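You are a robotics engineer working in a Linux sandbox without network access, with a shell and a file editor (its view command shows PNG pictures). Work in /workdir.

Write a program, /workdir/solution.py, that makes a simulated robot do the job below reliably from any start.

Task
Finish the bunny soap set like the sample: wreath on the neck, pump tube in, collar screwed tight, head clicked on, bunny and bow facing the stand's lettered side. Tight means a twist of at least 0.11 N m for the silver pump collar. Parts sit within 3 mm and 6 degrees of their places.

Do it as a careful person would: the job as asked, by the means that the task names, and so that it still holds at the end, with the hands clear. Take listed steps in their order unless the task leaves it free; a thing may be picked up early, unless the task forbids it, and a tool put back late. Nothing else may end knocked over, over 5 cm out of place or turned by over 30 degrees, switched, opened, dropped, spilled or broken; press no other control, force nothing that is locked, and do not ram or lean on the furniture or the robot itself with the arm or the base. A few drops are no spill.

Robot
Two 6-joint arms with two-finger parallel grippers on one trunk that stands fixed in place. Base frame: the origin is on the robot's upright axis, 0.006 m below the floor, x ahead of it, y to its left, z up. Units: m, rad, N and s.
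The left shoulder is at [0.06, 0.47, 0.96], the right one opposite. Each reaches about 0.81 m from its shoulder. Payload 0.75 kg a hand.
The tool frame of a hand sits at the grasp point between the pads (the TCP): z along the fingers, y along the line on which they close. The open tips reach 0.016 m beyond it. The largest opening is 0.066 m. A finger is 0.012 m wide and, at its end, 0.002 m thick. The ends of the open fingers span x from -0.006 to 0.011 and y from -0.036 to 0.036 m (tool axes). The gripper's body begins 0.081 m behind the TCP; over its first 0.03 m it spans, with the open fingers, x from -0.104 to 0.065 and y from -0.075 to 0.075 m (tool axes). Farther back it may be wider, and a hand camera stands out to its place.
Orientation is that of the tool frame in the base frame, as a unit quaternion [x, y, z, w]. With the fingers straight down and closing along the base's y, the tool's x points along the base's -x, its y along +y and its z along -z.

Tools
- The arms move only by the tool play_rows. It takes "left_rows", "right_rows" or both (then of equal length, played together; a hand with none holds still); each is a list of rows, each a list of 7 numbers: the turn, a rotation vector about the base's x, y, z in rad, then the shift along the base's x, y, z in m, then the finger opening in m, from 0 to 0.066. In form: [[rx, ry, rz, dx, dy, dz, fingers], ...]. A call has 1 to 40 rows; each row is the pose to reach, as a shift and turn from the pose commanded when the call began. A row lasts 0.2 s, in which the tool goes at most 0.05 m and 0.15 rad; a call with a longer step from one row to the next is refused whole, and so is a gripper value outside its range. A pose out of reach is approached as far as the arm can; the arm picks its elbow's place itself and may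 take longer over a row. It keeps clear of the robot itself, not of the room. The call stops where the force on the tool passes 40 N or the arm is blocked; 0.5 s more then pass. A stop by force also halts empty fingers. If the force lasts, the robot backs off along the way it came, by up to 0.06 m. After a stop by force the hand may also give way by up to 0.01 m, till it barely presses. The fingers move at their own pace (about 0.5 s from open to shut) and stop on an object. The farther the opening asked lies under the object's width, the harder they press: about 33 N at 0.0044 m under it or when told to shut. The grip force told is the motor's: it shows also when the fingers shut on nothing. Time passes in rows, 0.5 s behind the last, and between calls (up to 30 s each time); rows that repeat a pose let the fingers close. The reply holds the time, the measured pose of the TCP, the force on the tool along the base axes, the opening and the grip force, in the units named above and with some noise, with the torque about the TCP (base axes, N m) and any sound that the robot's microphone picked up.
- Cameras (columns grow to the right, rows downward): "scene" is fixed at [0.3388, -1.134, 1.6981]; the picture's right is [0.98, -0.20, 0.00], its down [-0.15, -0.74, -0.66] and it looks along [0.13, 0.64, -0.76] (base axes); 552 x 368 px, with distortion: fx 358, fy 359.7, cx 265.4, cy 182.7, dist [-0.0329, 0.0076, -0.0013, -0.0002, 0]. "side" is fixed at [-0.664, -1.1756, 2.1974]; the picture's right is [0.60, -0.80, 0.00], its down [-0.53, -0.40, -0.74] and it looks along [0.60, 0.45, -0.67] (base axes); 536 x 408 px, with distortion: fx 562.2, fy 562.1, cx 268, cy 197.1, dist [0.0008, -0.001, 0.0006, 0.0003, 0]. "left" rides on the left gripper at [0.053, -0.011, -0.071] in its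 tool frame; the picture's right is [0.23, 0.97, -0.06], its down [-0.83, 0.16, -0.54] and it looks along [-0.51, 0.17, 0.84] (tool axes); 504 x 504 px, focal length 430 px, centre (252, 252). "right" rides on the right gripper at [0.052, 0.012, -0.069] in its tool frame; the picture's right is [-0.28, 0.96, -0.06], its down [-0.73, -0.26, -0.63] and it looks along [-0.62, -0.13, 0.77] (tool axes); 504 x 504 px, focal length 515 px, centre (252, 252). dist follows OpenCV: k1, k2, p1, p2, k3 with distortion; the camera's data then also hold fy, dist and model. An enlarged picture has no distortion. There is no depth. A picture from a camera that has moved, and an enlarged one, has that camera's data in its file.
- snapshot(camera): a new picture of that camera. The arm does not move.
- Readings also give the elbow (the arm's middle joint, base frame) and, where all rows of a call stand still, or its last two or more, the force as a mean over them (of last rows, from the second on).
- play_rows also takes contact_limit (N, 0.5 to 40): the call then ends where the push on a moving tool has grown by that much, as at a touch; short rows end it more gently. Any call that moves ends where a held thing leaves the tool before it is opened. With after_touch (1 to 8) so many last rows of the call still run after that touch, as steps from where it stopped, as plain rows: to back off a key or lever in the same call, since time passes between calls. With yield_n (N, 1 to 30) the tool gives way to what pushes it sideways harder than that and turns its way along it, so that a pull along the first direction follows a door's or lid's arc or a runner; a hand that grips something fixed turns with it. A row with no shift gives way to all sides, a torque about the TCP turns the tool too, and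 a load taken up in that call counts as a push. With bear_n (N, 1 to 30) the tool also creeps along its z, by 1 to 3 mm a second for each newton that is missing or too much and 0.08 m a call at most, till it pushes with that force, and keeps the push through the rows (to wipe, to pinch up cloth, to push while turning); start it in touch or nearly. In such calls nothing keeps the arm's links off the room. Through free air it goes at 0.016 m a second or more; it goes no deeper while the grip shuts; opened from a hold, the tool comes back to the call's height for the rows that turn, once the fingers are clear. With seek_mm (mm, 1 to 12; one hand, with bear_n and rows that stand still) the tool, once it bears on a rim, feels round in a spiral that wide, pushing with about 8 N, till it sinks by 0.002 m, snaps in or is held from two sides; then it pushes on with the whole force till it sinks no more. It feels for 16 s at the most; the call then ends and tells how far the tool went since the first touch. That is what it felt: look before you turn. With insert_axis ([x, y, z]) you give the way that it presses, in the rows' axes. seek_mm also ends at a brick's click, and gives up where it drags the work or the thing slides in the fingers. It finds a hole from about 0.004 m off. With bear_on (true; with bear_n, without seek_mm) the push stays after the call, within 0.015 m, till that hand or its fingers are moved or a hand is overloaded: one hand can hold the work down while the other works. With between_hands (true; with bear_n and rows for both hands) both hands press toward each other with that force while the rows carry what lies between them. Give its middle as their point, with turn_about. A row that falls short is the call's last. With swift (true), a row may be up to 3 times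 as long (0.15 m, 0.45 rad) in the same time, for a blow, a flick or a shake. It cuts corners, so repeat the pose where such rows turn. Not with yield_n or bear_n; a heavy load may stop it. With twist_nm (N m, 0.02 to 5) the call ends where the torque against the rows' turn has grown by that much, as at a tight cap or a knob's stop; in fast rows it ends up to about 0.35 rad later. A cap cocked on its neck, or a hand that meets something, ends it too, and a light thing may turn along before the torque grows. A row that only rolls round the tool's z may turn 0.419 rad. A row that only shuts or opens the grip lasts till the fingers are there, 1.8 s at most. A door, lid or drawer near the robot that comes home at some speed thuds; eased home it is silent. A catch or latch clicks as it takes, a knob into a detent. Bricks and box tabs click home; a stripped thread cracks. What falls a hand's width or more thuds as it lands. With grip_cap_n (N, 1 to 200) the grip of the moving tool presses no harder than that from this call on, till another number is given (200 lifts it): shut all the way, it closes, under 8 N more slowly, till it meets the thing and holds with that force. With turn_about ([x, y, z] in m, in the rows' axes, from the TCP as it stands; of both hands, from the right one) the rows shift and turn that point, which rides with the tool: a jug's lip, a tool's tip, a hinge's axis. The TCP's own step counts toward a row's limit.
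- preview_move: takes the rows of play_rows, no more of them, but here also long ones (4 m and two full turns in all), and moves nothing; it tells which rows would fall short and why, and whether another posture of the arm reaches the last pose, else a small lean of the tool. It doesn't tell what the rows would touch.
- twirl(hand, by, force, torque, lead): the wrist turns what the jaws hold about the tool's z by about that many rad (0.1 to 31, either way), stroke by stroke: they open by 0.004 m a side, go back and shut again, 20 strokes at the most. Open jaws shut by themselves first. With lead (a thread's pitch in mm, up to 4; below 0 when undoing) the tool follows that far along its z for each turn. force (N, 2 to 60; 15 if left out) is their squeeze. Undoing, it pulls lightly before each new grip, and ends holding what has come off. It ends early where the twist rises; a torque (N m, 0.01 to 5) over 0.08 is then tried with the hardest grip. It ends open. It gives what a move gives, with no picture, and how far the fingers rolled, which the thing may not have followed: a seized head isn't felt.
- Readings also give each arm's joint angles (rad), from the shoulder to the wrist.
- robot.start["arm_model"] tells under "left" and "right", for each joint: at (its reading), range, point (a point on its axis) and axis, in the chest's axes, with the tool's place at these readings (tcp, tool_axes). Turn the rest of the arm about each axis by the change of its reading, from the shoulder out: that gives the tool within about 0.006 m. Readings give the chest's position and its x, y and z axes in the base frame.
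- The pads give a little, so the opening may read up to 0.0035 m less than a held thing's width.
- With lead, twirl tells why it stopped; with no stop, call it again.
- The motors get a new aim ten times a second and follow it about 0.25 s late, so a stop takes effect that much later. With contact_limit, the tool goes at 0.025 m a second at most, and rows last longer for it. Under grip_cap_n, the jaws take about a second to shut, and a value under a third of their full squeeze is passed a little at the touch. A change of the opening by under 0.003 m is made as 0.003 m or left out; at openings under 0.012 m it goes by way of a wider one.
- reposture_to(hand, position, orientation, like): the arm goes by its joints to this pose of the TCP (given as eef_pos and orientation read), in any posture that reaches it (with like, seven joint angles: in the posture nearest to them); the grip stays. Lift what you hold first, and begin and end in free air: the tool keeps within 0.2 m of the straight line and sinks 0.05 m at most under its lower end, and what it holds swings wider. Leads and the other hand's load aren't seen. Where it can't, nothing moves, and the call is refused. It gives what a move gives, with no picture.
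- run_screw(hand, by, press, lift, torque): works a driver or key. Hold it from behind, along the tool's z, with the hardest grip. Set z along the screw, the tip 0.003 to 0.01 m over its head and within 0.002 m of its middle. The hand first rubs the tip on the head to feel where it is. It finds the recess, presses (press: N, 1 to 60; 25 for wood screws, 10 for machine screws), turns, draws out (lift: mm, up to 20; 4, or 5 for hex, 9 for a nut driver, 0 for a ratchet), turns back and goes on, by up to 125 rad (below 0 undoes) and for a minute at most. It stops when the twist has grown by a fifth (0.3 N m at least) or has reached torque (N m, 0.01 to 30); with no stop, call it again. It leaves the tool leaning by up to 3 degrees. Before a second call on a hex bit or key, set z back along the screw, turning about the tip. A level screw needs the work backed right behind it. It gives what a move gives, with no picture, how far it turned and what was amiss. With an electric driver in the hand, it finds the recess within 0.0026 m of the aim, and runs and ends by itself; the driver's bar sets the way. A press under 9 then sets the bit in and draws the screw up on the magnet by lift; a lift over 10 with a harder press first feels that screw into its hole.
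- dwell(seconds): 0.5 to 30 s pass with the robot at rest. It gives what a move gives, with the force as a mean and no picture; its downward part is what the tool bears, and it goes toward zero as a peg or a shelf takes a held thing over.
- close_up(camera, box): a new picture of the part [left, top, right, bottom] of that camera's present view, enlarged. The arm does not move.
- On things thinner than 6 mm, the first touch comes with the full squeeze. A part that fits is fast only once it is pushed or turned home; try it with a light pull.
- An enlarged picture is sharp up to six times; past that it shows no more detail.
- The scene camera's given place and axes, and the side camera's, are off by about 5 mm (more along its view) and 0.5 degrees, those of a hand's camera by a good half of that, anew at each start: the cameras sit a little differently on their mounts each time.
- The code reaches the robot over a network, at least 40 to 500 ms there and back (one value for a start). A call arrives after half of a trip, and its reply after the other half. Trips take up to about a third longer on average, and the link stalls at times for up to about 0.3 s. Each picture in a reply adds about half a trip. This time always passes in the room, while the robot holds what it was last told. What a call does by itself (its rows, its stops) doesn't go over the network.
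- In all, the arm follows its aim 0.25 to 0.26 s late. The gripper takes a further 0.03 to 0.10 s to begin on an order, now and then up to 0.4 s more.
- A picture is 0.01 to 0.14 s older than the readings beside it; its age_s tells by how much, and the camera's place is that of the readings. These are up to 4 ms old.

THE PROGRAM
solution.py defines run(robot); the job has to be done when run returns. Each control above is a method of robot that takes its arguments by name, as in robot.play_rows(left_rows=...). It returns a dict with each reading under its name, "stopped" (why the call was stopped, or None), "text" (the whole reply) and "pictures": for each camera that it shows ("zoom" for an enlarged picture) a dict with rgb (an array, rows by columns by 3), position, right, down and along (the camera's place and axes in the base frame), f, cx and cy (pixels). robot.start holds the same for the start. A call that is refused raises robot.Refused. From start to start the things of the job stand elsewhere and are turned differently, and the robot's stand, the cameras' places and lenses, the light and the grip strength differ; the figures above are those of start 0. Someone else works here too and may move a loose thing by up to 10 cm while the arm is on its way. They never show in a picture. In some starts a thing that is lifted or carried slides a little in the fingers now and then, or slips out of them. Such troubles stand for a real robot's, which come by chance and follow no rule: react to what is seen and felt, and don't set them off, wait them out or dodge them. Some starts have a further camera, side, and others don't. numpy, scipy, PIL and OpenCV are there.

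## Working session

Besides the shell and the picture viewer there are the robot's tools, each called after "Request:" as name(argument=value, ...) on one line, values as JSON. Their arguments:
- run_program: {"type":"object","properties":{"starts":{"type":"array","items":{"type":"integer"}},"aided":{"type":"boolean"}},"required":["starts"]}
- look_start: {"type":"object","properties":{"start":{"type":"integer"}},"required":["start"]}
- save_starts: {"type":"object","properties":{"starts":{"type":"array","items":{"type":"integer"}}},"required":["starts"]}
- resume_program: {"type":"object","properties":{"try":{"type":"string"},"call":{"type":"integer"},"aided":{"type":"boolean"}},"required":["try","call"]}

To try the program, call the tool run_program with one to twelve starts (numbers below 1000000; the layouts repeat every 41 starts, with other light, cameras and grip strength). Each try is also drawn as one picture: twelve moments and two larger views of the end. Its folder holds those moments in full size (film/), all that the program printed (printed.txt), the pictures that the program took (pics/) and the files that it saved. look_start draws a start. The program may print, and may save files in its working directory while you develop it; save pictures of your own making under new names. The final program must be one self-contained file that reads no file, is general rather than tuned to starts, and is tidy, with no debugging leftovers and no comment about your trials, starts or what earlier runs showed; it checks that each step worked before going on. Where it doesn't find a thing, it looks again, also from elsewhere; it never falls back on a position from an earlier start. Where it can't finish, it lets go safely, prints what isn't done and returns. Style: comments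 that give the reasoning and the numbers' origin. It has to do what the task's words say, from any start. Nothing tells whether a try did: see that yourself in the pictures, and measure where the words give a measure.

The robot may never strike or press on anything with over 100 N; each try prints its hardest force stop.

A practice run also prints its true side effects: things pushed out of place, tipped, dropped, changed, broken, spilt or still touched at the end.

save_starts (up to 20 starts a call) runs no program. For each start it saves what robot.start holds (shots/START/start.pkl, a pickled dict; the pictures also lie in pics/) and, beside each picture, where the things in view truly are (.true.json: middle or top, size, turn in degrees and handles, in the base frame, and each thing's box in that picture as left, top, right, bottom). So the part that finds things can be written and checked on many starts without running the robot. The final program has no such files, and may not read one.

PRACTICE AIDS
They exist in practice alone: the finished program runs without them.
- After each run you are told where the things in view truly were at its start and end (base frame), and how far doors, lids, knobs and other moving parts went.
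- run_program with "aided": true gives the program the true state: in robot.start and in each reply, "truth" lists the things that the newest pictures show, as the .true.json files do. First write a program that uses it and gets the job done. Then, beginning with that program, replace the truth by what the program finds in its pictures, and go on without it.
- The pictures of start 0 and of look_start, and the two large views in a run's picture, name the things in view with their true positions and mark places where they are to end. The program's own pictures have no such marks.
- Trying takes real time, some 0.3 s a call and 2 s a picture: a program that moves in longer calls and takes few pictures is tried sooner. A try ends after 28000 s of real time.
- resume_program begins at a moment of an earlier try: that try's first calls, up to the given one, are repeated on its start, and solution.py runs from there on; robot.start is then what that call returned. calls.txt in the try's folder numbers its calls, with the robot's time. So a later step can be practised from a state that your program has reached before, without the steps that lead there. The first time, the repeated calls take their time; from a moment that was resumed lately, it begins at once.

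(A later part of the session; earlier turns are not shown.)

```bash
cd /workdir && cat src/d_belief.py src/e_vision.py
```

```text
# ----------------------------------------------------------------------------------------------
# Where everything is: one Kalman filter for the things, the table and the arms' own errors
# ----------------------------------------------------------------------------------------------

def spread(tilt=0., turn=0., across=0., along=0.):
    """Standard deviations of a pose: degrees about x and y, about z; mm along x and y, along z."""
    return np.array([tilt * DEG, tilt * DEG, turn * DEG, across * MM, across * MM, along * MM])


def small(step):
    return pose(step[3:], step[:3])


class Belief:
    """The fits have about 1 mm of play, while the hands lie millimetres and degrees from their
    readings. So each arm gets a shifted base, joint offsets, a shifted camera and a `flex` that
    fades as it moves on; every picture of a known part corrects these along with the part."""

    FLEX = spread(.07, .07, .25, .3)
    WORK = pose((.3, 0, .9))  # the base's error is counted about the middle of the work

    def __init__(self, start):
        self.x, self.P = np.zeros(0), np.zeros((0, 0))
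        self.slots, self.parent, self.origin = {}, {}, {}
        self.postures = {side: Posture(start, side) for side in SIGN}
        self.mounts = {side: inv(self.postures[side].read) @ camera_pose(start['pictures'][side])
                       for side in SIGN}
        self.add('size', [.05], 1.)
        self.add('table', [.008], .76)
        for side in SIGN:
            self.add(side + ' base', spread(.6, .5, 5, 5))
            self.add(side + ' joints', [.015, .015, .02, .045, .045, .045])
            self.add(side + ' mount', spread(.2, .2, 3.2, 3.2))
            self.add(side + ' flex', self.FLEX)

    def __getitem__(self, name):
        return self.x[self.slots[name]]

    def add(self, name, sigma, value=0.):
        self.slots[name] = slice(len(self.x), len(self.x) + len(sigma))
        self.x = np.r_[self.x, np.full(len(sigma), value)]
        self.P = block_diag(self.P, np.diag(np.square(sigma)))

    @property
    def mm(self):
        """Metres per nominal millimetre of the parts."""
        return self['size'][0] * MM

    @property
    def table(self):
        return self['table'][0]

    def up(self, height, x=0.):
        return pose((x * self.mm, 0, height * self.mm))

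    def base(self, side):
        return self.WORK @ small(self[side + ' base']) @ pose(-self.WORK[:3, 3])

    def tool(self, posture):
        side = posture.side
        return (self.base(side) @ forward(side, posture.q + self[side + ' joints']) @ posture.finer
                @ small(self[side + ' flex']))

    def mount(self, side):
        return self.mounts[side] @ small(self[side + ' mount'])

    def camera(self, posture):
        return self.tool(posture) @ self.mount(posture.side)

    def where(self, name):
        """The true pose of a thing, of a hand ('left', 'right') or of the room (None)."""
        if name is None:
            return np.eye(4)
        if name in SIGN:
            return self.tool(self.postures[name])
        return self.where(self.parent[name]) @ self.origin[name] @ small(self[name])

    def between(self, frame, name):
        return inv(self.where(frame)) @ self.where(name)

    def riders(self, name):
        """All that rides on a thing or in a hand."""
        direct = [other for other, parent in self.parent.items() if parent == name]
        return direct + [rider for other in direct for rider in self.riders(other)]

    def read(self, reply):
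        for side in SIGN:
            before, self.postures[side] = self.postures[side], Posture(reply, side)
            keep = np.exp(-norm((self.postures[side].q - before.q) * [1, 1, 1, 1, 1, .4]))
            slot = self.slots[side + ' flex']
            self.x[slot] *= keep
            self.P[slot] *= keep
            self.P[:, slot] *= keep
            self.P[slot, slot] += np.diag(self.FLEX ** 2) * (1 - keep ** 2)

    def slope(self, function):
        """How function() changes with the state."""
        value, x, columns = function(), self.x, []
        for step in np.eye(len(x)) * 1e-6:
            self.x = x + step
            columns.append((function() - value) / 1e-6)
        self.x = x
        return np.transpose(columns)

    def put(self, name, parent, function, sigma=spread()):
        """From now on `name` rides on `parent`, at the pose function(), give or take sigma."""
        if name not in self.slots:
            self.add(name, spread())
        T, slot = function(), self.slots[name]
        F = np.eye(len(self.x))
        F[slot] = self.slope(lambda: apart(np.eye(4), inv(T) @ function()))
        self.P = F @ self.P @ F.T
        self.x[slot], self.parent[name], self.origin[name] = 0, parent, T
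        self.loosen(name, sigma)

    def hand_over(self, name, parent, sigma=spread()):
        self.put(name, parent, lambda: self.between(parent, name), sigma)

    def put_on_table(self, name, T, sigma):
        height = (T[2, 3] - self.table) / self.mm
        self.put(name, None, lambda: pose((*T[:2, 3], self.table + height * self.mm), T[:3, :3]), sigma)

    def loosen(self, name, sigma, about=None):
        """The thing may have moved by sigma, in its own axes or those of the pose `about`."""
        A = np.eye(4) if about is None else inv(self.where(name)) @ about
        R, slot = A[:3, :3], self.slots[name]
        G = np.block([[R, 0 * R], [np.cross(A[:3, 3], R.T).T, R]]) * sigma
        self.P[slot, slot] += G @ G.T

    def forget(self, name):
        self.parent.pop(name, None)

    def correct(self, slope, before, change, after):
        """Something with this slope and the covariance `before` was found off by `change`, and is
        now known with the covariance `after`."""
        gain = np.linalg.solve(before, slope @ self.P).T
        self.x = self.x + gain @ change
        self.P = self.P - gain @ (before - after) @ gain.T
        self.P = (self.P + self.P.T) / 2

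    def settle(self, function, sigma):
        """function() is known to be zero, give or take sigma."""
        slope, noise = self.slope(function), np.diag(np.square(sigma))
        self.correct(slope, slope @ self.P @ slope.T + noise, -function(), 0 * noise)

    def doubt(self, function):
        slope = self.slope(function)
        return np.sqrt(np.diag(slope @ self.P @ slope.T))


# ----------------------------------------------------------------------------------------------
# Matching a shape's outline to the edges in a picture
# ----------------------------------------------------------------------------------------------

class Picture:
    """A hand camera's picture. `free` is 1 where the hand's own fingers are not."""

    def __init__(self, rgb, f, centre, posture, free):
        self.rgb, self.f, self.centre, self.posture, self.free = rgb, f, np.array(centre), posture, free
        self.copies = {0: self}

    def reduced(self, factor):
        """A smaller copy, in steps of a half octave."""
        steps = int(np.clip(np.round(-2 * np.log2(factor)), 0, 7))
        if steps not in self.copies:
            n = round(len(self.rgb) * 2 ** (-steps / 2))
            rgb, free = (cv2.resize(a, (n, n), interpolation=cv2.INTER_AREA) for a in (self.rgb, self.free))
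            k = n / len(self.rgb)
            self.copies[steps] = Picture(rgb, self.f * k, self.centre * k, self.posture, np.float32(free > .99))
        return self.copies[steps]

    def pixels(self, points):
        return points[..., :2] / np.maximum(points[..., 2:], .004) * self.f + self.centre - .5

    def shows(self, pixels):
        x, y = np.clip(np.round(pixels).astype(int), 0, len(self.free) - 1).T
        return (self.free[y, x] > 0) & (pixels > 2).all(1) & (pixels < len(self.free) - 3).all(1)

    @cached_property
    def smooth(self):
        return cv2.GaussianBlur(np.float32(self.rgb), (0, 0), .8)

    @cached_property
    def edges(self):
        return edge_field(self.smooth) * self.free[..., None]

    def slide(self, pixels, normals, weights, reach):
        """The agreement of an outline with the edges, for each shift of up to `reach` pixels."""
        field = np.pad(np.dstack([self.edges, self.free]), ((2 * reach,) * 2,) * 2 + ((0, 0),))
        windows = np.lib.stride_tricks.sliding_window_view(field, (2 * reach + 1,) * 2, (0, 1))
        corner = np.round(pixels).astype(int) + reach
        near = ((corner >= 0) & (corner < len(windows))).all(1)
        patches = windows[corner[near, 1], corner[near, 0]]
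        agreed = np.tensordot(np.float32(doubled(normals) * weights[:, None])[near], patches[:, :2], 2)
        shown = np.tensordot(np.float32(weights[near]), patches[:, 2], 1)
        return agreed / np.maximum(shown, .7 * shown.max() + 1e-6)

    def agreement(self, pixels, normals, weights):
        """About 0.9 where the whole outline lies on sharp edges, 0 on chance ones."""
        agreed = np.sum(sample(self.edges, pixels[None])[0] * doubled(normals), 1)
        weights = weights * self.shows(pixels)
        return agreed @ weights / max(weights.sum(), 1e-6)

    def offsets(self, pixels, normals, reach):
        """How far along each normal the likeliest edge lies, and whether there is one."""
        steps = np.arange(-2.5 * reach - 2, 2.5 * reach + 2.01, .5)
        lines = pixels[:, None] + normals[:, None] * steps[:, None]
        beside = 1.5 * normals[:, None, ::-1] * [1, -1]
        colours = sum(sample(self.smooth, lines + k * beside, cv2.INTER_CUBIC) for k in (-1, 0, 1)) / 3
        rise = norm(colours[:, 2:] - colours[:, :-2], axis=2)
        a, b, c = rise[:, :-2], rise[:, 1:-1], rise[:, 2:]
        peak = (b > a) & (b >= c) & (b > 2.5)  # grey levels a pixel: just over the grain
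        offset = steps[2:-2] + peak * .25 * (c - a) / np.maximum(2 * b - a - c, 1e-6)
        likely = peak * np.minimum(b, 20) * np.exp(-.5 * (offset / reach) ** 2)
        return offset[np.arange(len(pixels)), likely.argmax(1)], likely.max(1) > 0


def sample(image, pixels, method=cv2.INTER_LINEAR):
    return cv2.remap(image, np.float32(pixels), None, method, borderMode=cv2.BORDER_REPLICATE)


def doubled(normals):
    """Directions with their angle doubled, so that dark-to-light and light-to-dark count alike."""
    x, y = normals.T
    return np.c_[x * x - y * y, 2 * x * y]


def edge_field(image):
    """Thinned colour edges as doubled directions. Their strength levels off from 6 grey levels a
    pixel on: white on white has to count nearly as much as white on the dark table."""
    gx, gy = cv2.Sobel(image, -1, 1, 0) / 8, cv2.Sobel(image, -1, 0, 1) / 8
    field = np.dstack([(gx * gx - gy * gy).sum(2), 2 * (gx * gy).sum(2)])
    power, angle = norm(field, axis=2), np.arctan2(field[..., 1], field[..., 0]) / 2
    grid, across = np.dstack(np.indices(power.shape)[::-1]), np.dstack([np.cos(angle), np.sin(angle)])
    ridge = (power >= sample(power, grid + across)) & (power >= sample(power, grid - across))
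    return 3 * cv2.GaussianBlur(field * (ridge / (power + 36))[..., None], (0, 0), 1.2)


class Sighting:
    """A shape as a camera should see it: at pose T in the camera's axes, `mm` metres to its
    millimetre, behind some (shape, pose) blockers. A `change` is a turn, a shift and a growth."""

    def __init__(self, shape, T, mm, blockers=()):
        self.shape, self.T, self.mm, self.blockers = shape, T, mm, blockers

    def outline(self, count, change=np.zeros(7)):
        eye = inv(stepped(self.T, change[:6]))[:3, 3] / self.mm
        points, tangents, weights = self.shape.outline(eye, count)
        seen = ~self.shape.hides(points, eye)
        for shape, T in self.blockers:
            seen &= ~shape.hides(moved(inv(T) @ self.T, points * self.mm) / self.mm, inv(T)[:3, 3] / self.mm)
        return points[seen], tangents[seen], weights[seen]

    def project(self, picture, outline, change=np.zeros(7)):
        """Pixels and normals of the outline, and how the pixels move with a further change."""
        T = stepped(self.T, change[:6])
        arms = outline[0] @ T[:3, :3].T * self.mm * (1 + change[6])
        points, tangents = arms + T[:3, 3], outline[1] @ T[:3, :3].T
        depth = np.maximum(points[:, 2:], .004)
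        flat = points[:, :2] / depth
        normals = unit(tangents[:, :2] - flat * tangents[:, 2:])[:, ::-1] * [-1, 1]
        shift = np.dstack([np.tile(np.eye(2), (len(flat), 1, 1)), -flat]) * picture.f / depth[..., None]
        motion = np.dstack([np.cross(arms[:, None], shift), shift, shift @ arms[..., None]])
        return picture.pixels(points), normals, motion

    def guesses(self, picture, outline, C):
        """The changes, out of the covariance C, that lay the outline on most edges."""
        pixels, normals, motion = self.project(picture, outline)
        shown = picture.shows(pixels)
        G = motion[shown].mean(0)
        S = G @ C @ G.T + np.eye(2)
        reach = int(min(3.3 * np.sqrt(np.linalg.eigvalsh(S)[1]), 45))
        shifts = np.dstack(np.mgrid[-reach:reach + 1, -reach:reach + 1][::-1])
        unlikely = .006 * np.sum(shifts @ inv(S) * shifts, 2)
        # Sliding covers the shift in the picture. What else can happen to the outline is drawn by lot.
        rest = C - C @ G.T @ inv(S) @ G @ C
        J = np.einsum('ni,nij->nj', normals, motion)[shown]
        count = int(min(4 * np.mean(np.sum(J @ rest * J, 1)), 60))
        draws = np.random.default_rng(0).standard_normal((count, 7)) @ np.linalg.cholesky(rest).T * 1.2
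        found = []
        for change in [np.zeros(7), *draws]:
            turned = self.outline(180, change) if norm(change[:3]) > .2 else outline
            scores = picture.slide(*self.project(picture, turned, change)[:2], turned[2], reach) - unlikely
            change[3:5] += np.linalg.solve(G[:, 3:5], shifts.reshape(-1, 2)[scores.argmax()])
            found.append((scores.max(), change))
        return [change for _, change in sorted(found, key=lambda f: -f[0])[:3]]

    def refine(self, stages, change, C):
        """Draws the outline onto the nearest edges, in ever finer (picture, reach) stages."""
        for k, (picture, reach) in enumerate(stages):
            if k % 3 == 0:
                outline = self.outline(320, change)
                if len(outline[0]) < 8:
                    return 0, change, C
            pixels, normals, motion = self.project(picture, outline, change)
            offsets, found = picture.offsets(pixels, normals, reach)
            weights = outline[2] * picture.shows(pixels)
            # Neighbours err together: the outline counts as 25 points, each good to half a pixel.
            weights = weights * found / (1 + (2 * offsets / reach) ** 2) ** 1.5 * 100 / max(weights.sum(), 80)
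            J = np.einsum('ni,nij->nj', normals, motion)
            after = inv(J.T * weights @ J + inv(C))
            change = change + after @ (J.T @ (weights * offsets) - inv(C) @ change)
        scores = [picture.agreement(*self.project(picture, outline, change)[:2], outline[2])
                  for picture, _ in stages[2:4]]
        return np.mean(scores), change, after

    def match(self, picture, C):
        """Agreement, change and its covariance; None if too little of the shape is in view."""
        outline = self.outline(180)
        pixels = self.project(picture, outline)[0]
        shown = picture.shows(pixels)
        if shown.sum() < 14:
            return None
        per_mm = picture.f * self.mm / moved(self.T, outline[0][shown].mean(0) * self.mm)[2]
        coarse = np.clip(40 / norm(pixels[shown].std(0)), 1 / per_mm, 2 / per_mm)
        fine = min(1, 5 / per_mm)  # the shapes are not known better than a fifth of a millimetre
        stages = [(picture.reduced(factor), reach) for factor, reach in
                  [(coarse, 2.5), (coarse, 2), (coarse, 1.5), (np.sqrt(coarse * fine), 1.5), (fine, 1.5), (fine, 1.2)]]
        fits = [self.refine(stages, guess, C) for guess in self.guesses(stages[0][0], outline, C)]
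        return max(fits, key=lambda fit: fit[0] - .003 * fit[1] @ inv(C) @ fit[1])


class Eyes:
    """Takes the hand cameras' pictures and feeds what they show to the belief."""

    SIDE = 504  # pixels
    # What one picture can be off by however well it matches: turn, shift, growth.
    FLOOR = np.diag(np.square([.006, .006, .006, .1 * MM, .1 * MM, .15 * MM, .003]))

    def __init__(self, robot, belief):
        self.robot, self.belief = robot, belief
        self.f = {side: robot.start['pictures'][side]['f'] for side in SIGN}

    def frame(self, side, opening, f=None, centre=(SIDE / 2, SIDE / 2)):
        """An empty picture that knows where the fingers are in it."""
        picture = Picture(None, f or self.f[side], centre, self.belief.postures[side],
                          np.ones((self.SIDE, self.SIDE), np.float32))
        to_camera = inv(self.belief.mount(side))
        for which in (-1, 1):
            tip, middle, root = (np.array(finger(which, opening, z, .5)) for z in (16.6, -30, -60))
            for corners in [(tip, middle), (middle, root, root + (14, 0, 16))]:  # a bulge near the root
                pixels = picture.pixels(moved(to_camera, np.vstack(corners) * MM))
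                cv2.fillConvexPoly(picture.free, cv2.convexHull(np.int32(np.round(pixels))), 0)
        return picture

    def take(self, side, box=None):
        if box is None:
            shot = self.robot.snapshot(camera=side)['pictures'][side]
        else:
            shot = self.robot.close_up(camera=side, box=box)['pictures']['zoom']
        picture = self.frame(side, self.belief.postures[side].opening, shot['f'], (shot['cx'], shot['cy']))
        picture.rgb = np.asarray(shot['rgb'])
        return picture

    def close_up(self, side, name, margin=8 * MM):
        """A picture enlarged round a thing; None if that is out of view."""
        frame = self.frame(side, self.belief.postures[side].opening)
        sighting = self.sighting(name, self.belief.camera(frame.posture))
        pixels = sighting.project(frame, sighting.outline(180))[0]
        pixels = pixels[frame.shows(pixels)]
        if len(pixels) < 14:
            return None
        half = int(max(np.ptp(pixels, axis=0).max() / 2 + margin * frame.f / norm(sighting.T[:3, 3]), 42))
        if half > 170:
            return self.take(side)
        x, y = np.clip((pixels.min(0) + pixels.max(0)) / 2, half, self.SIDE - half).astype(int).tolist()
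        return self.take(side, [x - half, y - half, x + half, y + half])

    def sighting(self, name, camera):
        belief = self.belief
        seen = {other: inv(camera) @ belief.where(other) for other in belief.parent if other in SHAPES}
        middles = {other: moved(T, SHAPES[other].middle * belief.mm) for other, T in seen.items()}
        cones = {other: SHAPES[other].radius * belief.mm / norm(middle) for other, middle in middles.items()}
        blockers = [(SHAPES[other], T) for other, T in seen.items() if other != name
                    and norm(unit(middles[other]) - unit(middles[name])) < cones[other] + cones[name]]
        return Sighting(SHAPES[name], seen[name], belief.mm, blockers)

    def learn(self, picture, sighting, predict, least):
        """Matches a sighting; predict() gives its pose and size from the belief. True if it fits."""
        def change():
            T, mm = predict()
            return np.r_[apart(sighting.T, T), mm / sighting.mm - 1]

        slope = self.belief.slope(change)
        before = slope @ self.belief.P @ slope.T + self.FLOOR
        score, found, after = sighting.match(picture, before) or (0, np.zeros(7), before)
        # 40 is far out in a chi-square of 7: the thing has moved, or this is something else.
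        if score < least or found @ inv(before) @ found > 40:
            return False
        self.belief.correct(slope, before, found, after)
        return True

    def measure(self, picture, name, least=.3):
        belief = self.belief
        return picture is not None and self.learn(
            picture, self.sighting(name, belief.camera(picture.posture)),
            lambda: (inv(belief.camera(picture.posture)) @ belief.where(name), belief.mm), least)

    def measure_fingers(self, picture):
        """The fingers in their own camera's picture tell how that camera sits on the hand."""
        side, belief = picture.posture.side, self.belief
        whole = Picture(picture.rgb, picture.f, picture.centre, picture.posture, np.ones_like(picture.free))
        sighting = Sighting(finger_shape(picture.posture.opening), inv(belief.mount(side)), MM)
        return self.learn(whole, sighting, lambda: (inv(belief.mount(side)), MM), .4)

    def look(self, side, name, margin=8 * MM, least=.3):
        return self.measure(self.close_up(side, name, margin), name, least)
```

```bash
cd /workdir && cat src/f_motion.py dev.py x1.py
```

```text
# ----------------------------------------------------------------------------------------------
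# Moving the arms
# ----------------------------------------------------------------------------------------------

WIDEST = .066
DOWN = pose(turn=np.diag([-1., 1., -1.]))  # fingers down, the camera on the -x side
TIPS = np.array([3.6, 0, 16]) * MM  # midway between the fingers' ends


class Trouble(Exception):
    """A step did not work out; it may be tried again."""


class Slipped(Trouble):
    """What a hand held has left it."""


def lattice(*spans, pitch=14):
    """Points on the surface of a box, from three (low, high) spans in mm."""
    grids = [np.linspace(a, b, int(abs(b - a) / pitch) + 2) for a, b in spans]
    return [p for p in itertools.product(*grids) if any(v in span for v, span in zip(p, spans))]


# Rail, motor and wrist, the bracket on one side and the camera on the other, in the tool's axes.
HAND_BODY = MM * np.vstack([lattice((-16, 32), (-75, 75), (-108, -97), pitch=17),
                            lattice((-30, 30), (-30, 30), (-230, -108), pitch=31),
                            lattice((-104, -35), (-24, 24), (-150, -108), pitch=25),
                            lattice((42, 70), (-24, 24), (-92, -64), pitch=17)])


def hand_points(opening):
    fingers = [finger(side, opening, z) for side in (-1, 1) for z in (16, 10, 3, -5, -14, -25, -36)]
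    roots = [lattice((-23, 35), (side * (opening / MM / 2 + 6), side * (opening / MM / 2 + 24)), (-97, -46),
                     pitch=20) for side in (-1, 1)]
    return np.vstack([np.vstack(fingers + roots) * MM, HAND_BODY])


def bulk_points(name):
    return np.vstack([rounded(half_x, half_y, r, z)[:-1:3] + (x, y, 0)
                      for x, y, half_x, half_y, r, bottom, top in BULK[name]
                      for z in np.linspace(bottom, top, int((top - bottom) / 20) + 2)])


class Obstacles:
    """All that one arm has to keep clear of, as it stands now."""

    def __init__(self, belief, side, ignore=()):
        self.side, self.mm, self.table = side, belief.mm, belief.table
        skipped = {*ignore, *belief.riders(side)}
        boxes = [(inv(belief.where(name)), box) for name in belief.parent if name not in skipped
                 for box in BULK[name]]
        boxes.append((np.eye(4), np.array([0, 0, .18, .6, .01, 0, .84]) / self.mm))  # the robot's platform
        self.back, self.boxes = (np.array(column, float) for column in zip(*boxes))
        other = belief.postures['left' if side == 'right' else 'right']
        self.other = KDTree(np.vstack([moved(belief.tool(other), hand_points(other.opening)),
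                                       self.forearm(other.side, other.q)]))

    @staticmethod
    def forearm(side, q):
        elbow, wrist, _ = links(side, q)
        across = unit(np.cross(wrist - elbow, UP))
        return np.vstack([np.linspace(elbow, wrist, 10) + .04 * out for out in (-UP, across, -across)])

    def distance(self, points):
        """Of each point to the nearest thing."""
        local = (points @ self.back[:, :3, :3].transpose(0, 2, 1) + self.back[:, None, :3, 3]) / self.mm
        x, y, half_x, half_y, r, bottom, top = self.boxes.T[..., None]
        out = np.hypot(np.maximum(abs(local[..., 0] - x) - half_x + r, 0),
                       np.maximum(abs(local[..., 1] - y) - half_y + r, 0)) - r
        over = np.maximum(bottom - local[..., 2], local[..., 2] - top)
        gaps = np.hypot(np.maximum(out, 0), np.maximum(over, 0)) + np.minimum(np.maximum(out, over), 0)
        return gaps.min(0) * self.mm

    def gap(self, T, q, points):
        """From the hand's points (tool axes) and the forearm to the things and the other arm."""
        points = np.vstack([moved(T, points), self.forearm(self.side, q)])
        to_arm = self.other.query(points, distance_upper_bound=.08)[0].min() - .012  # the points' spacing
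        return min(self.distance(points).min(), to_arm)


def line(A, B, axis=UP, laps=0, step=.012, turn=.1):
    """Poses from A (left out) to B. The tool's `axis` swings the short way while the tool twists
    round it, the short way or with a lap more or less."""
    a, b = A[:3, :3] @ axis, B[:3, :3] @ axis
    twist = rotvec((swing(a, b) @ A[:3, :3]).T @ B[:3, :3]) @ axis + 2 * np.pi * laps
    swung, shift = rotvec(swing(a, b)), B[:3, 3] - A[:3, 3]
    count = int(max(norm(shift) / step, np.hypot(twist, norm(swung)) / turn)) + 1
    return [pose(A[:3, 3] + shift * t, rot(swung * t) @ A[:3, :3] @ rot(axis * twist * t))
            for t in np.arange(1, count + 1) / count]


class Arm:
    """Takes true poses, and makes up for what the soft joints fall short by."""

    # Friction lets a joint stand still while its command turns round and crosses twice this
    # angle. These are the low ends of the range, so that making up for it doesn't overshoot.
    PLAY = np.array([.3, 10, 6, 2.5, 2.5, 1.5]) * 1e-3

    def __init__(self, robot, belief, side):
        self.robot, self.belief, self.side = robot, belief, side
        self.opening = WIDEST
        self.bias = np.zeros(6)  # how far the joints' commands lead them, apart from the play
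        self.way = np.zeros(6)  # where in its play each joint is, -1 to 1

    @property
    def posture(self):
        return self.belief.postures[self.side]

    @property
    def pose(self):
        return self.belief.where(self.side)

    @property
    def q(self):
        q = inverse(self.side, self.posture.read)
        return self.posture.q if q is None else q

    def solve(self, T):
        """The joint readings at which the tool truly has the pose T; None if it is too far."""
        belief, side = self.belief, self.side
        q = inverse(side, inv(belief.base(side)) @ T @ small(-belief[side + ' flex']))
        return None if q is None else q - belief[side + ' joints']

    def reaches(self, T, slack=0.):
        """Like solve, within the joints' ranges. The elbow stays out of the unseen room beside."""
        q = self.solve(T)
        if q is None or (q < LOWEST - slack).any() or (q > HIGHEST + slack * np.array([1, .2, 1, 1, .3, .6])).any():
            return None
        return q if UPPER_ARM * np.sin(q[1] + CRANK) * np.sin(q[0]) > -.025 - .1 * slack else None

    def call(self, control, **arguments):
        reply = getattr(self.robot, control)(**arguments)
        self.belief.read(reply)
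        return reply

    def send(self, targets, bias=None, **options):
        """Plays joint targets, a row each. A given bias replaces the present one, which is how a
        push is taken back."""
        last = forward(self.side, self.q + self.bias + self.PLAY * self.way)
        bias, previous, poses = self.bias if bias is None else bias, self.q, [last]
        for q in targets:
            self.way, previous = np.clip(self.way + (q - previous) / .0025, -1, 1), q
            poses += line(poses[-1], forward(self.side, q + bias + self.PLAY * self.way), step=.045, turn=.145)
        for k in range(0, len(poses) - 1, 40):
            rows = [[*apart(poses[k], T).round(6).tolist(), float(self.opening)] for T in poses[k + 1:k + 41]]
            reply = self.call('play_rows', **{self.side + '_rows': rows}, **options)
            if reply['stopped']:
                self.bias, self.way = np.zeros(6), np.zeros(6)  # a stop sets the command to the reading
                if 'contact_limit' in options and 'as was asked' in reply['stopped']:
                    return reply
                raise Trouble(reply['stopped'])
        self.bias = previous + bias - self.q
        return reply

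    def fingers(self, opening, **options):
        self.opening = float(np.clip(opening, 0, WIDEST))
        return self.send([self.q] * 3, **options)

    def glide(self, goal, step=.008, **options):
        """Straight to a pose near by."""
        targets = [self.solve(T) for T in line(self.pose, goal, step=step)]
        if any(q is None for q in targets):
            raise Trouble(f'out of the {self.side} arm\'s reach')
        return self.send(targets, **options)

    def trim(self, goal, point=TIPS, within=.4 * MM, tries=8):
        """Brings a point of the tool over its place, using the waist and the wrist alone: the
        shoulder and the elbow carry the arm and stick too much for steps under a millimetre."""
        for _ in range(tries):
            q, at = self.q, pose(point)
            error = apart(self.pose @ at, goal @ at)
            if norm(error[3:5]) < within and abs(error[2]) < .02:
                return True
            J = arm_jacobian(self.side, q)
            J[3:] += np.cross(J[:3].T, self.pose[:3, :3] @ point).T
            J[:, 1:3] = 0
            weights = 1 / np.array([.015, .015, .01, .2 * MM, .2 * MM, 2 * MM])
            self.send([q + .7 * np.linalg.lstsq(J * weights[:, None], error * weights, rcond=None)[0]])
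        return False

    def points(self):
        """The hand and its load, in the tool's axes."""
        belief = self.belief
        return np.vstack([hand_points(self.posture.opening)] + [
            moved(belief.between(self.side, name), bulk_points(name) * belief.mm)
            for name in belief.riders(self.side)])

    def routes(self, goal, axis):
        """Ways to a goal as lists of legs: up, across and down, and round by the shoulder where
        the arm is too short to rise."""
        start = self.pose

        def over(T, height):
            T = raised(T, max(height - T[2, 3], 0))
            outward = unit((T[:3, 3] - SHOULDER[self.side]) * [1, 1, 0])
            shifted = (pose(outward * d) @ T for d in (0, -.015, -.03, -.05, -.08, .03, .06))
            return next((S for S in shifted if self.reaches(S, .06) is not None), T)

        low, high = sorted([start[2, 3], goal[2, 3]])
        for height in [low, high] + [h for h in np.arange(high + .02, self.belief.table + .4, .025)]:
            A, B = over(start, height), over(goal, height)
            for laps in (0, -1, 1):
                across = line(A, B, axis, laps)
                bows = np.sin(np.linspace(0, np.pi, len(across) + 1)[1:])
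                for bend in (0, -.07, .07):
                    yield [line(start, A), [pose((bend * k, 0, 0)) @ T for k, T in zip(bows, across)], line(B, goal)]

    def plan(self, goal, ignore=()):
        """The best route, as legs of (joint angles, gap); short, but shy of things and the table."""
        obstacles, points = Obstacles(self.belief, self.side, ignore), self.points()
        held = self.belief.riders(self.side)
        axis = self.belief.between(self.side, held[0])[:3, 2] if held else UP  # a load stays upright

        def gap(T, q):
            return min(obstacles.gap(T, q, points), moved(T, points)[:, 2].min() - obstacles.table)

        if self.reaches(goal, .12) is None:
            raise Trouble(f'out of the {self.side} arm\'s reach')
        least = min(4 * MM, gap(self.pose, self.q) - MM, gap(goal, self.solve(goal)) - MM)

        def rated(route, limit):
            legs, cost, before = [], 0, self.q
            for poses in route:
                legs.append([])
                for T in poses:
                    q = self.reaches(T, .15)
                    if q is None or abs(q - before).max() > .6 or cost > limit:
                        return np.inf, None
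                    legs[-1].append((q, gap(T, q)))
                    if legs[-1][-1][1] < least:
                        return np.inf, None
                    cost, before = cost + 1 + 150 * np.exp(-max(legs[-1][-1][1], 0) / (4.5 * MM)), q
            return cost, legs

        best = np.inf, None
        for route in self.routes(goal, axis):
            if sum(map(len, route)) < best[0]:
                best = min(best, rated(route, best[0]), key=lambda option: option[0])
        if best[1] is None:
            raise Trouble(f'no free way for the {self.side} arm')
        return best[1]

    def travel(self, goal, ignore=()):
        """Each leg is a call of its own, so that no corner is cut; fast only where there is room."""
        for leg in self.plan(goal, ignore):
            if abs(leg[-1][0] - self.q).max() < .004:
                continue
            targets = [self.q]
            for (q, gap), (following, _) in zip(leg, leg[1:]):
                step = apart(forward(self.side, targets[-1]), forward(self.side, following))
                if norm(step[3:]) > min(gap, .037) or norm(step[:3]) > .13:
                    targets.append(q)
            self.send(targets[1:] + [leg[-1][0]] * 2)

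    def heading(self, place):
        return np.arctan2(*(place - SHOULDER[self.side])[1::-1])

    def park(self):
        place = np.array([.33, -SIGN[self.side] * .36, self.belief.table + .29])
        if norm(self.pose[:3, 3] - place) > .03:
            self.travel(pose(place) @ about_z(self.heading(place)) @ DOWN)


# ---- development harness ----
import pickle, time, traceback, os
np.set_printoptions(precision=1, suppress=True, linewidth=200)
DEV = dict(n=0, log=[], fits=[], f=None)
def say(*a):
    if DEV['f'] is None: DEV['f'] = open('dev.txt', 'w')
    print(DEV['n'], *a, file=DEV['f'], flush=True)
class Spy:
    def __init__(s, r): s.r = r; s.start = r.start; s.Refused = r.Refused
    def __getattr__(s, name):
        def f(**k):
            r = getattr(s.r, name)(**k); DEV['n'] += 1
            DEV['log'].append((name, k, {a: b for a, b in r.items()}))
            if 'truth' in r and r['truth']: DEV['truth'] = r['truth']
            if 'left_eef_pos' in r:
                h = k.get('hand') or ('left' if 'left_rows' in k else 'right')
                extra = {a: b for a, b in r.items() if not a.startswith(('left_', 'right_', 'chest')) and 'allow a turn' not in a and a not in ('text', 'pictures', 'time', 'truth') and b is not None}
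                say('!' if extra or name != 'play_rows' else '.', h[0], np.array(r[h + '_eef_pos']) * 1e3, 'F', *np.round(r[h + '_contact_force']).astype(int), 'T', r[h + '_wrist_torque'][2], 'o', round(r[h + '_opening'] * 1e3, 1), round(r[h + '_gripper_force']), {a: b for a, b in k.items() if 'rows' not in a} or '', extra or '')
            return r
        return f
_match = Sighting.match
def _m(s, p, C):
    r = _match(s, p, C); name = next((n for n in SHAPES if SHAPES[n] is s.shape), 'other')
    if not DEV.get('quiet'):
        if r: say('fit', name, f'{r[0]:.2f} chi {r[1] @ inv(C) @ r[1]:.0f} {norm(r[1][:3]) / DEG:.1f}d {norm(r[1][3:6]) * 1e3:.1f}mm')
        o = s.outline(200, r[1]) if r else s.outline(200)
        DEV['fits'].append((DEV['n'], name, r and r[0], cv2.imencode('.jpg', p.rgb[:, :, ::-1])[1], s.project(p, o)[0], s.project(p, o, r[1])[0] if r else None))
    return r
Sighting.match = _m
def true_poses(truth, B):
    O = {}
    for t in truth:
        nm = {'set': 'sample'}.get(t['name'].split()[-1], t['name'].split()[-1])
        if nm in BULK and t['name'] not in ('soap dispenser bottle', 'paint bottle'):
            O[nm] = pose(np.r_[t['centre'][:2], B.table], [0, 0, t['yaw'] * DEG]) @ pose(np.array({'head': [-14.75, 0, 0], 'bow': [0, 3.4, 0], 'tube': [0, 0, 120]}.get(nm, [0, 0, 0])) * B.mm)
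    return O
def tell(*names):
    for t in DEV.get('truth', []):
        if t['name'].split()[-1] in names and t['name'] not in ('soap dispenser bottle', 'paint bottle'): say('   TRUE', *[v for k, v in t.items() if k != 'size'])
def checkpoint(job, tag):
    say('CHECKPOINT', tag)
    plain = lambda o: {k: v for k, v in vars(o).items() if k not in ('robot', 'belief', 'postures', 'eyes', 'arms', 'scout')}
    pickle.dump(dict(n=DEV['n'], B=plain(job.belief), arms={s: plain(a) for s, a in job.arms.items()}, start=job.robot.start, job=plain(job)), open(f'cp_{tag}.pkl', 'wb'))
def restore(robot, path, cls):
    d = pickle.load(open(path, 'rb')); now = robot.start; robot.start = d['start']; job = cls(robot); DEV['n'] = d['n']
    vars(job.belief).update(d['B']); vars(job).update(d['job'])
    if 'left_eef_pos' not in now: now = robot.dwell(seconds=.5)
    job.belief.postures = {s: Posture(now, s) for s in SIGN}
    for s, a in job.arms.items(): vars(a).update(d['arms'][s])
    return job
def harness(main):
    def run(robot):
        t = time.time(); c = time.process_time()
        try: main(Spy(robot))
        except BaseException: say(traceback.format_exc()); print(traceback.format_exc()[-900:])
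        pickle.dump(dict(start=robot.start, log=DEV['log']), open('log.pkl', 'wb')); pickle.dump(DEV['fits'], open('fits.pkl', 'wb'))
        say('wall', time.time() - t, 'cpu', time.process_time() - c)
    return run
GR={'wreath':(57,1,8),'tube':(14.8,5,12),'collar':(33.3,4,15),'bow':(23,1.5,8),'head':(22,5,15),'soap':(35.4,8,6),'bottle':(25.2,110,30)}
class J:
    def __init__(s,robot):
        s.robot=robot;s.belief=Belief(robot.start);s.eyes=Eyes(robot,s.belief);s.arms={h:Arm(robot,s.belief,h) for h in SIGN}
    def view(s,arm,P,yaw,pitch,dist):
        R=(about_z(yaw)@about_y(-pitch)@DOWN)[:3,:3];M=s.belief.mount(arm.side);d=unit(R@(M[:3,2]-.25*M[:3,1]))
        return pose(np.array(P)-d*dist-R@M[:3,3],R)
    def grasp(s,name,phi,pitch):
        G=about_z(phi)@about_y(-pitch)@DOWN@pose(-np.array([0 if name=='collar' else 3.2,0,14])*MM)
        low=moved(G,np.array([[-1.4,0,16],[8.6,0,16]])*MM)[:,2].min()
        return raised(G,GR[name][1]*s.belief.mm-low)
    def choose(s,arm,name,phis,pitches=(0,),goal=None):
        B=s.belief;ob=Obstacles(B,arm.side,[name]+B.riders(name));pts=hand_points(min(.066,GR[name][0]*B.mm+.012));best=[]
        for phi in phis:
            for p in pitches:
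                G=s.grasp(name,phi,p);T=B.where(name)@G;q=arm.reaches(T)
                if q is not None and (goal is None or arm.reaches(raised(goal@G,.04)) is not None): best.append((min(ob.gap(T,q,pts),.015)*100-abs(q[5])*.1-abs(p),len(best),G,phi,p))
        say('choose',name,max(best)[0],max(best)[3:]);return max(best)[2]
    def lower(s,arm,goal,hs,point=TIPS,within=.5*MM):
        for h in hs:
            arm.glide(raised(goal,h));say('   err',h,s.err(arm,raised(goal,h),point))
        arm.trim(raised(goal,hs[-1]),point,within);say('   trimmed',s.err(arm,raised(goal,hs[-1]),point))
    def err(s,arm,goal,point=TIPS):
        e=apart(goal@pose(point),arm.pose@pose(point));return np.r_[e[:3]/DEG,e[3:]*1e3]
    def pick(s,arm,name,G,lift=.03):
        B=s.belief;say('PICK',name)
        arm.fingers(GR[name][0]*B.mm+.012);arm.travel(raised(B.where(name)@G,.05));s.eyes.look(arm.side,name)
        s.lower(arm,B.where(name)@G,[.03,.018]);s.eyes.look(arm.side,name)
        s.lower(arm,B.where(name)@G,[.006,.002,0],within=.8*MM);s.eyes.look(arm.side,name);tell(name)
        arm.fingers(0,grip_cap_n=GR[name][2]);B.hand_over(name,arm.side,spread(2,3,1,.7));s.eyes.look(arm.side,name);tell(name)
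        arm.glide(raised(arm.pose,lift));B.loosen(name,spread(2,2,.5,.5));s.eyes.look(arm.side,name);tell(name);s.inhand(arm,name,G)
    def inhand(s,arm,name,G):
        e=apart(inv(G),s.belief.between(arm.side,name));say('   in hand',e[:3]/DEG,e[3:]*1e3)
    def rel(s,name):
        T=s.belief.between('bottle',name);say('   rel',name,T[:3,3]/s.belief.mm,'tilt',tilt_of(T)/DEG,'yaw',yaw_of(T)/DEG)
    def over(s,arm,name,z,hover,yaw=None):
        B=s.belief;say('PLACE',name)
        if yaw is None: yaw=arm.heading(B.where('bottle')[:3,3])-yaw_of(B.between(name,arm.side)@DOWN)
        goal=lambda:pose(B.where('bottle')[:3,3])@B.up(z)@about_z(yaw)@B.between(name,arm.side)
        arm.travel(raised(goal(),hover));B.loosen(name,spread(1,1,.3,.3));p=s.eyes.take(arm.side);s.eyes.measure(p,name)
        for n in ['bottle']+B.riders('bottle'): s.eyes.measure(p,n)
        return goal
    def release(s,arm,name):
        B=s.belief;s.eyes.look(arm.side,name);s.rel(name);tell(name,'bottle')
        B.hand_over(name,'bottle',spread(2,3,1.5,2));arm.fingers(arm.posture.opening+.012);arm.glide(raised(arm.pose,.05));arm.fingers(.066);B.loosen('bottle',spread(0,1,1,0))
        p=s.eyes.take(arm.side)
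        for n in ['bottle']+B.riders('bottle'): s.eyes.measure(p,n);s.rel(n)
        tell('bottle',*B.riders('bottle'))
    def survey(s):
        B=s.belief
        for n,T in true_poses(s.robot.start['truth'],B).items(): B.put_on_table(n,T,spread(0,2,1,0))
        for h in('right','left'):
            arm=s.arms[h];P=np.array([.4,-SIGN[h]*.1,.78])
            for dy,pitch in((0,-.1),(-.7*SIGN[h],.05)):
                arm.travel(s.view(arm,P,arm.heading(P)+dy,pitch,.36));p=s.eyes.take(h);s.eyes.measure_fingers(p)
                for n in SHAPES: s.eyes.measure(p,n)
                for n in('stand','bottle','tube'): s.eyes.look(h,n)
            if h=='right': arm.park()
        say(B['size']*1e3,B.table)
    def press(s,arm,goal,force,point=TIPS,step=4):
        K=np.array([130,200,180,35,55,20.])
        for k in range(14):
            f=arm.posture.force[2]
            if f>force: break
            Jc=arm_jacobian(arm.side,arm.q);r=arm.send([arm.q+Jc.T@[0,0,0,0,0,-step]/K]);say('press',s.err(arm,goal,point),arm.posture.force)
            if not norm(s.err(arm,goal,point)[3:5])<.7: arm.trim(goal,point,.7*MM,3);say('  trim',s.err(arm,goal,point),arm.posture.force)
    def roll(s,arm,angle,n,**o):
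        z=arm.posture.read[:3,2]
        return arm.call('play_rows',**{arm.side+'_rows':[[*(z*angle*k/n).tolist(),0,0,0,arm.opening] for k in range(1,n+1)]},**o)
```

```bash
cd /workdir && cat x2.py x3.py x4.py d.sh fits.py sheet.py lib.py mock.py lay.py; ls runs; ./d.sh 40
```

```text
@harness
def run(robot):
    j=J(robot);B=j.belief;j.survey();checkpoint(j,'survey');arm=j.arms['left'];ALL=np.arange(0,360,15)*DEG
    j.pick(arm,'wreath',j.choose(arm,'wreath',ALL))
    goal=j.over(arm,'wreath',126,.025);j.lower(arm,goal(),[.012,.007,.003],within=.3*MM);j.lower(arm,goal(),[-.001,-.005,-.012,-.019,-.022],within=.002);j.release(arm,'wreath');checkpoint(j,'wreath')
    j.pick(arm,'tube',j.choose(arm,'tube',ALL),.135)
    goal=j.over(arm,'tube',126,.135);tip=moved(B.between('left','tube'),[0,0,-.114]);j.lower(arm,goal(),[.122],tip,.001);j.lower(arm,goal(),[.1,.04],within=.001);j.lower(arm,goal(),[.015,.006,.002]);j.lower(arm,goal(),[0]);j.release(arm,'tube');checkpoint(j,'tube')
@harness
def run(robot):
    j=restore(robot,'/workdir/runs/010_start13/cp_tube.pkl',J);B=j.belief;arm=j.arms['left'];ALL=np.arange(0,360,15)*DEG
    B.put('wreath','bottle',lambda:B.up(104.3),spread(.5,0,.5,.3))
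    j.pick(arm,'collar',j.choose(arm,'collar',ALL))
    goal=j.over(arm,'collar',126,.05);j.lower(arm,goal(),[.035,.027],within=.001);j.lower(arm,goal(),[.015,.008,.005],within=.3*MM);checkpoint(j,'collar0')
    for h in (2,-1,-3,-5,-7,-9):
        arm.glide(raised(goal(),h*MM));say('down',h,j.err(arm,goal()),arm.posture.force)
        if arm.posture.force[2]>7: break
    j.eyes.look('left','collar');j.rel('collar');tell('collar','bottle','tube');checkpoint(j,'collar1')
    for k in range(2):
        r=arm.call('twirl',hand='left',by=3.,force=15,torque=.2,lead=3);j.eyes.take('left');tell('collar','bottle','tube')
@harness
def run(robot):
    j=restore(robot,'/workdir/runs/011_start13/cp_collar0.pkl',J);B=j.belief;arm=j.arms['left']
    T=B.where('collar');goal=pose(B.where('bottle')[:3,3])@B.up(120.5)@about_z(yaw_of(T))@B.between('collar','left');pt=B.between('left','collar')[:3,3]
    j.lower(arm,goal,[.006,.003,.0005],pt);arm.fingers(0,grip_cap_n=200)
    for k in range(22):
        goal=pose(goal[:3,3],arm.pose[:3,:3]);j.press(arm,goal,8 if k<6 else 22,np.zeros(3))
        j.roll(arm,.3 if k<7 else .12,2);arm.trim(pose(goal[:3,3],arm.pose[:3,:3]),np.zeros(3),.8*MM,2);r=arm.call('dwell',seconds=.5);j.eyes.take('left')
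        t={t['name'].split()[-1]:t for t in DEV['truth']};say('ROLL',k,round(arm.q[5]/DEG),arm.posture.force,arm.posture.torque[2],[(t[n]['yaw'],t[n]['tilt']) for n in('bottle','collar')],t['collar']['foot_top_z'])
    checkpoint(j,'collar2')
#!/bin/bash
# d.sh [n lines] [run]: tail of the newest dev.txt without plain moves
r=${2:-$(ls -d runs/* | tail -1)}; grep -v "^[0-9]* \. \| err " $r/dev.txt | tail -${1:-40} | cut -c1-${3:-330}
import pickle,sys,cv2,numpy as np
from sheet import sheet
ims=[]
for n,name,sc,jpg,a,b in pickle.load(open(sys.argv[1]+'/fits.pkl','rb')):
    sc=sc or 0
    if eval(sys.argv[2]):
        im=cv2.imdecode(jpg,1);k=504/len(im);im=cv2.resize(im,(504,504))
        for P,c in((a,(255,128,0)),(b,(0,0,255))):
            for q in (P if P is not None else []): cv2.circle(im,tuple(np.clip(q*16*k,-1e5,1e5).astype(int)),20,c,-1,cv2.LINE_AA,4)
        cv2.putText(im,f'{n} {name} {sc:.2f}',(5,495),0,.9,(0,255,0),2);ims.append(im)
print(len(ims));sheet(ims[-24:],'v/a.jpg',int(sys.argv[3]) if len(sys.argv)>3 else 5,int(sys.argv[4]) if len(sys.argv)>4 else 300)
import pickle,numpy as np,cv2,sys
def sheet(ims,out,cols=4,size=None):
    if size: ims=[cv2.resize(i,(size,size),interpolation=cv2.INTER_AREA) for i in ims]
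    h=max(i.shape[0] for i in ims);w=max(i.shape[1] for i in ims);cols=min(cols,len(ims))
    S=np.zeros((h*((len(ims)+cols-1)//cols),w*cols,3),np.uint8)
    for k,i in enumerate(ims): S[k//cols*h:k//cols*h+i.shape[0],k%cols*w:k%cols*w+i.shape[1]]=i
    cv2.imwrite(out,S)
if __name__=='__main__':
    L=pickle.load(open(sys.argv[1]+'/log.pkl','rb'));ims=[]
    for i,(n,k,r) in enumerate(L):
        tag=k.get('tag')
        if n in('snapshot','close_up') and eval(sys.argv[2]):
            im=list(r['pictures'].values())[0]['rgb'][:,:,::-1].copy();cv2.putText(im,f'{i} {tag}',(5,20),0,0.7,(0,255,0),2);ims.append(im)
    sheet(ims,sys.argv[3] if len(sys.argv)>3 else 'v/a.jpg',int(sys.argv[4]) if len(sys.argv)>4 else 4,int(sys.argv[5]) if len(sys.argv)>5 else None);print(len(ims))
import os;os.environ['OMP_NUM_THREADS']='1'
import glob,pickle,sys,time
for f in sorted(glob.glob('/workdir/src/[a-z]_*.py')): exec(compile(open(f).read(),f,'exec'))
np.set_printoptions(precision=1,suppress=True,linewidth=200)
from sheet import sheet
from plot import plot
"""kinematic stand-in with blank pictures: smoke test only"""
import pickle,sys,os,json,glob,numpy as np
os.environ['OMP_NUM_THREADS']='1'
import xlib as X
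from lay import T as TR
from scipy.spatial.transform import Rotation as Rot
class Mock:
    class Refused(Exception): pass
    def __init__(s,st):
        s.start=pickle.load(open(f'/workdir/shots/{st}/start.pkl','rb'));s.start['truth']=list(TR[st].values());s.t=0
        s.T={h:X.H(Rot.from_quat(s.start[h+'_orientation']).as_matrix(),s.start[h+'_eef_pos']) for h in X.SG};s.o={h:.066 for h in X.SG}
    def reply(s):
        r=dict(time=round(s.t,1),stopped=None,text='')
        for h,T in s.T.items():
            r.update({h+'_eef_pos':T[:3,3].tolist(),h+'_orientation':Rot.from_matrix(T[:3,:3]).as_quat(),h+'_opening':s.o[h],h+'_gripper_force':0,h+'_contact_force':[0,0,0],h+'_wrist_torque':[0,0,0],h+'_joint angles':np.insert(s.ns['inverse'](h,T),2,0)})
        return r
    def play_rows(s,**k):
        for h in X.SG:
            if h+'_rows' in k:
                assert 0<len(k[h+'_rows'])<=40;w=k[h+'_rows'][-1];s.T[h]=X.H(X.rot(w[:3])@s.T[h][:3,:3],s.T[h][:3,3]+w[3:6]);s.o[h]=w[6];s.t+=.2*len(k[h+'_rows'])+.8
        return s.reply()
    def dwell(s,**k): return s.reply()
    twirl=dwell
    def snapshot(s,camera,box=None):
        p=dict(s.start['pictures'][camera]);p['rgb']=p['rgb']*0;return dict(pictures={camera:p,'zoom':p})
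    close_up=snapshot
if __name__=='__main__':
    ns={};exec(compile(open('solution.py').read(),'/workdir/solution.py','exec'),ns);m=Mock(int(sys.argv[1]));m.ns=ns;os.makedirs('/tmp/mock',exist_ok=True);os.chdir('/tmp/mock');ns['run'](m);os.system('tail -2 dev.txt')
import json,glob,numpy as np,cv2
from sheet import sheet
T={}
for s in range(20):
    T[s]={}
    for f in glob.glob(f'shots/{s}/pics/*.true.json'):
        for t in json.load(open(f))['things']: T[s][t['name']]=t
if __name__=='__main__':
  ims=[]
  for s in T:
    im=np.full((300,400,3),255,np.uint8);f=lambda x,y:(int((.62-y)*400),int((.85-x)*400))
    for sg in(1,-1): cv2.circle(im,f(.06,.47*sg),int(.55*400),(200,200,200))
    for n,t in T[s].items():
        h=t['foot_top_z'][1]-.76;c=(0,0,255) if h>.07 else (200,100,0)
        cv2.polylines(im,[np.int32([f(*(p/1e3)) for p in cv2.boxPoints((np.array(t['centre'][:2])*1e3,np.array(t['size'][:2])*1e3,t['yaw']))])],True,c,1,cv2.LINE_AA)
        if n.split()[-1] not in('lid','cap','tray','pack','holder'): cv2.putText(im,n.split()[-1][:3],np.array(f(*t['centre'][:2]))+[-9,3],0,.35,(0,0,0),1,cv2.LINE_AA)
    cv2.putText(im,str(s),(5,290),0,.6,0);cv2.rectangle(im,(0,0),(399,299),0);ims.append(im)
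  sheet(ims,'v/a.png',4)
002_start1
003_start0
004_start14
005_start10
005_start13
005_start14
006_start15
006_start2
007_start15
007_start2
008_start15
009_start13
010_start13
011_start13
012_start13
192 ROLL 6 -119 [ 3.   0.1 26.4] 0.01 [(32.0, 0), (41.0, 0)] [0.874, 0.89]
194 ! r [ 329.5 -364.8 1047.7] F 2 0 1 T 0.0 o 66.0 0 {'seconds': 0.5} 
195 ROLL 7 -126 [ 0.1  1.1 22.4] 0.04 [(32.0, 0), (34.0, 0)] [0.874, 0.89]
197 ! r [ 329.5 -364.8 1047.7] F 1 0 2 T -0.03 o 66.0 0 {'seconds': 0.5} 
198 ROLL 8 -132 [ 0.8  2.1 22.5] 0.02 [(32.0, 0), (27.0, 0)] [0.874, 0.89]
200 ! r [ 329.5 -364.8 1047.7] F 1 1 2 T -0.03 o 66.0 0 {'seconds': 0.5} 
201 ROLL 9 -139 [ 0.   2.  22.3] 0.0 [(32.0, 0), (20.0, 0)] [0.874, 0.89]
203 ! r [ 329.5 -364.8 1047.7] F 1 1 3 T -0.02 o 66.0 0 {'seconds': 0.5} 
204 ROLL 10 -145 [ 0.6  0.2 22.7] 0.03 [(32.0, 0), (13.0, 0)] [0.874, 0.89]
208 ! r [ 329.5 -364.8 1047.7] F 0 0 2 T 0.0 o 66.0 0 {'seconds': 0.5} 
209 ROLL 11 -152 [ 4.7 -4.9 24.7] 0.05 [(31.0, 0), (6.0, 0)] [0.874, 0.89]
213 ! r [ 329.5 -364.8 1047.7] F 2 0 2 T -0.04 o 66.0 0 {'seconds': 0.5} 
214 ROLL 12 -158 [-0.2  0.1 20.9] -0.03 [(31.0, 0), (-1.0, 1)] [0.874, 0.89]
215 press [-0.  -0.1 -0.1 -0.6 -0.2 -3.6] [ 1.9 -1.  26.9]
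217 ! r [ 329.5 -364.8 1047.7] F 2 1 2 T 0.01 o 66.0 0 {'seconds': 0.5} 
218 ROLL 13 -165 [ 3.7 -2.8 27.5] 0.06 [(31.0, 0), (-8.0, 0)] [0.874, 0.89]
222 ! r [ 329.5 -364.8 1047.7] F 1 -1 2 T 0.0 o 66.0 0 {'seconds': 0.5} 
223 ROLL 14 -172 [ 1.  -0.8 25.4] 0.04 [(31.0, 0), (-15.0, 0)] [0.874, 0.89]
227 ! r [ 329.5 -364.8 1047.6] F 1 0 2 T -0.03 o 66.0 0 {'seconds': 0.5} 
228 ROLL 15 -175 [ 0.7 -1.6 26. ] -0.03 [(31.0, 0), (-19.0, 0)] [0.874, 0.89]
229 ! l [390.5  96.1 888.5] F 1 -1 24 T 0.04 o 31.7 29  {'left hand out of reach, approached as far as the arm can': 'row 1 (row 1: joint 6 at its end (1 is at the shoulder); short by 0.001 m and 0.052 rad)'}
232 ! r [ 329.5 -364.8 1047.6] F 1 1 1 T 0.0 o 66.0 0 {'seconds': 0.5} 
233 ROLL 16 -175 [-0.9  0.3 23.7] 0.05 [(31.0, 0), (-20.0, 0)] [0.874, 0.89]
234 ! l [390.5  95.9 887.8] F 2 -3 26 T 0.05 o 31.6 29  {'left hand out of reach, approached as far as the arm can': 'row 2 (row 2: joint 6 at its end (1 is at the shoulder); short by 0.002 m and 0.105 rad)'}
237 ! r [ 329.5 -364.8 1047.6] F 1 1 2 T -0.01 o 66.0 0 {'seconds': 0.5} 
238 ROLL 17 -175 [ 1.2 -2.3 24.7] 0.03 [(31.0, 1), (-21.0, 1)] [0.874, 0.89]
239 ! l [389.6  93.4 887.9] F 2 -2 27 T 0.02 o 31.7 29  {'left hand out of reach, approached as far as the arm can': 'row 2 (row 2: joint 6 at its end (1 is at the shoulder); short by 0.002 m and 0.105 rad)'}
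242 ! r [ 329.5 -364.8 1047.6] F 1 0 2 T 0.02 o 66.0 0 {'seconds': 0.5} 
243 ROLL 18 -175 [-0.2 -1.4 23.4] 0.04 [(30.0, 1), (-23.0, 1)] [0.874, 0.89]
244 ! l [387.6  93.8 887.7] F 1 -4 27 T 0.08 o 31.7 29  {'left hand out of reach, approached as far as the arm can': 'row 1 (row 1: joint 6 at its end (1 is at the shoulder); short by 0.001 m and 0.052 rad)'}
247 ! r [ 329.4 -364.8 1047.6] F 1 0 1 T -0.02 o 66.0 0 {'seconds': 0.5} 
248 ROLL 19 -175 [-1.6 -3.1 22.9] 0.06 [(30.0, 2), (-23.0, 2)] [0.874, 0.891]
249 ! l [387.4  93.6 887.8] F -1 -3 23 T 0.07 o 31.6 29  {'left hand out of reach, approached as far as the arm can': 'row 1 (row 1: joint 6 at its end (1 is at the shoulder); short by 0.001 m and 0.052 rad)'}
252 ! r [ 329.4 -364.8 1047.6] F 2 1 2 T 0.02 o 66.0 0 {'seconds': 0.5} 
253 ROLL 20 -175 [ 1.7 -9.2 27.5] 0.05 [(30.0, 3), (-24.0, 3)] [0.874, 0.891]
254 ! l [387.2  92.4 887.9] F 2 -10 27 T 0.04 o 31.6 29  {'left hand out of reach, approached as far as the arm can': 'row 1 (row 1: joint 6 at its end (1 is at the shoulder); short by 0.001 m and 0.052 rad)'}
257 ! r [ 329.4 -364.8 1047.6] F 1 0 2 T -0.03 o 66.0 0 {'seconds': 0.5} 
258 ROLL 21 -175 [-3.5 -5.2 23.1] 0.07 [(30.0, 2), (-24.0, 3)] [0.874, 0.891]
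258 CHECKPOINT collar2
258 wall 179.56376600265503 cpu 0.462033453
```

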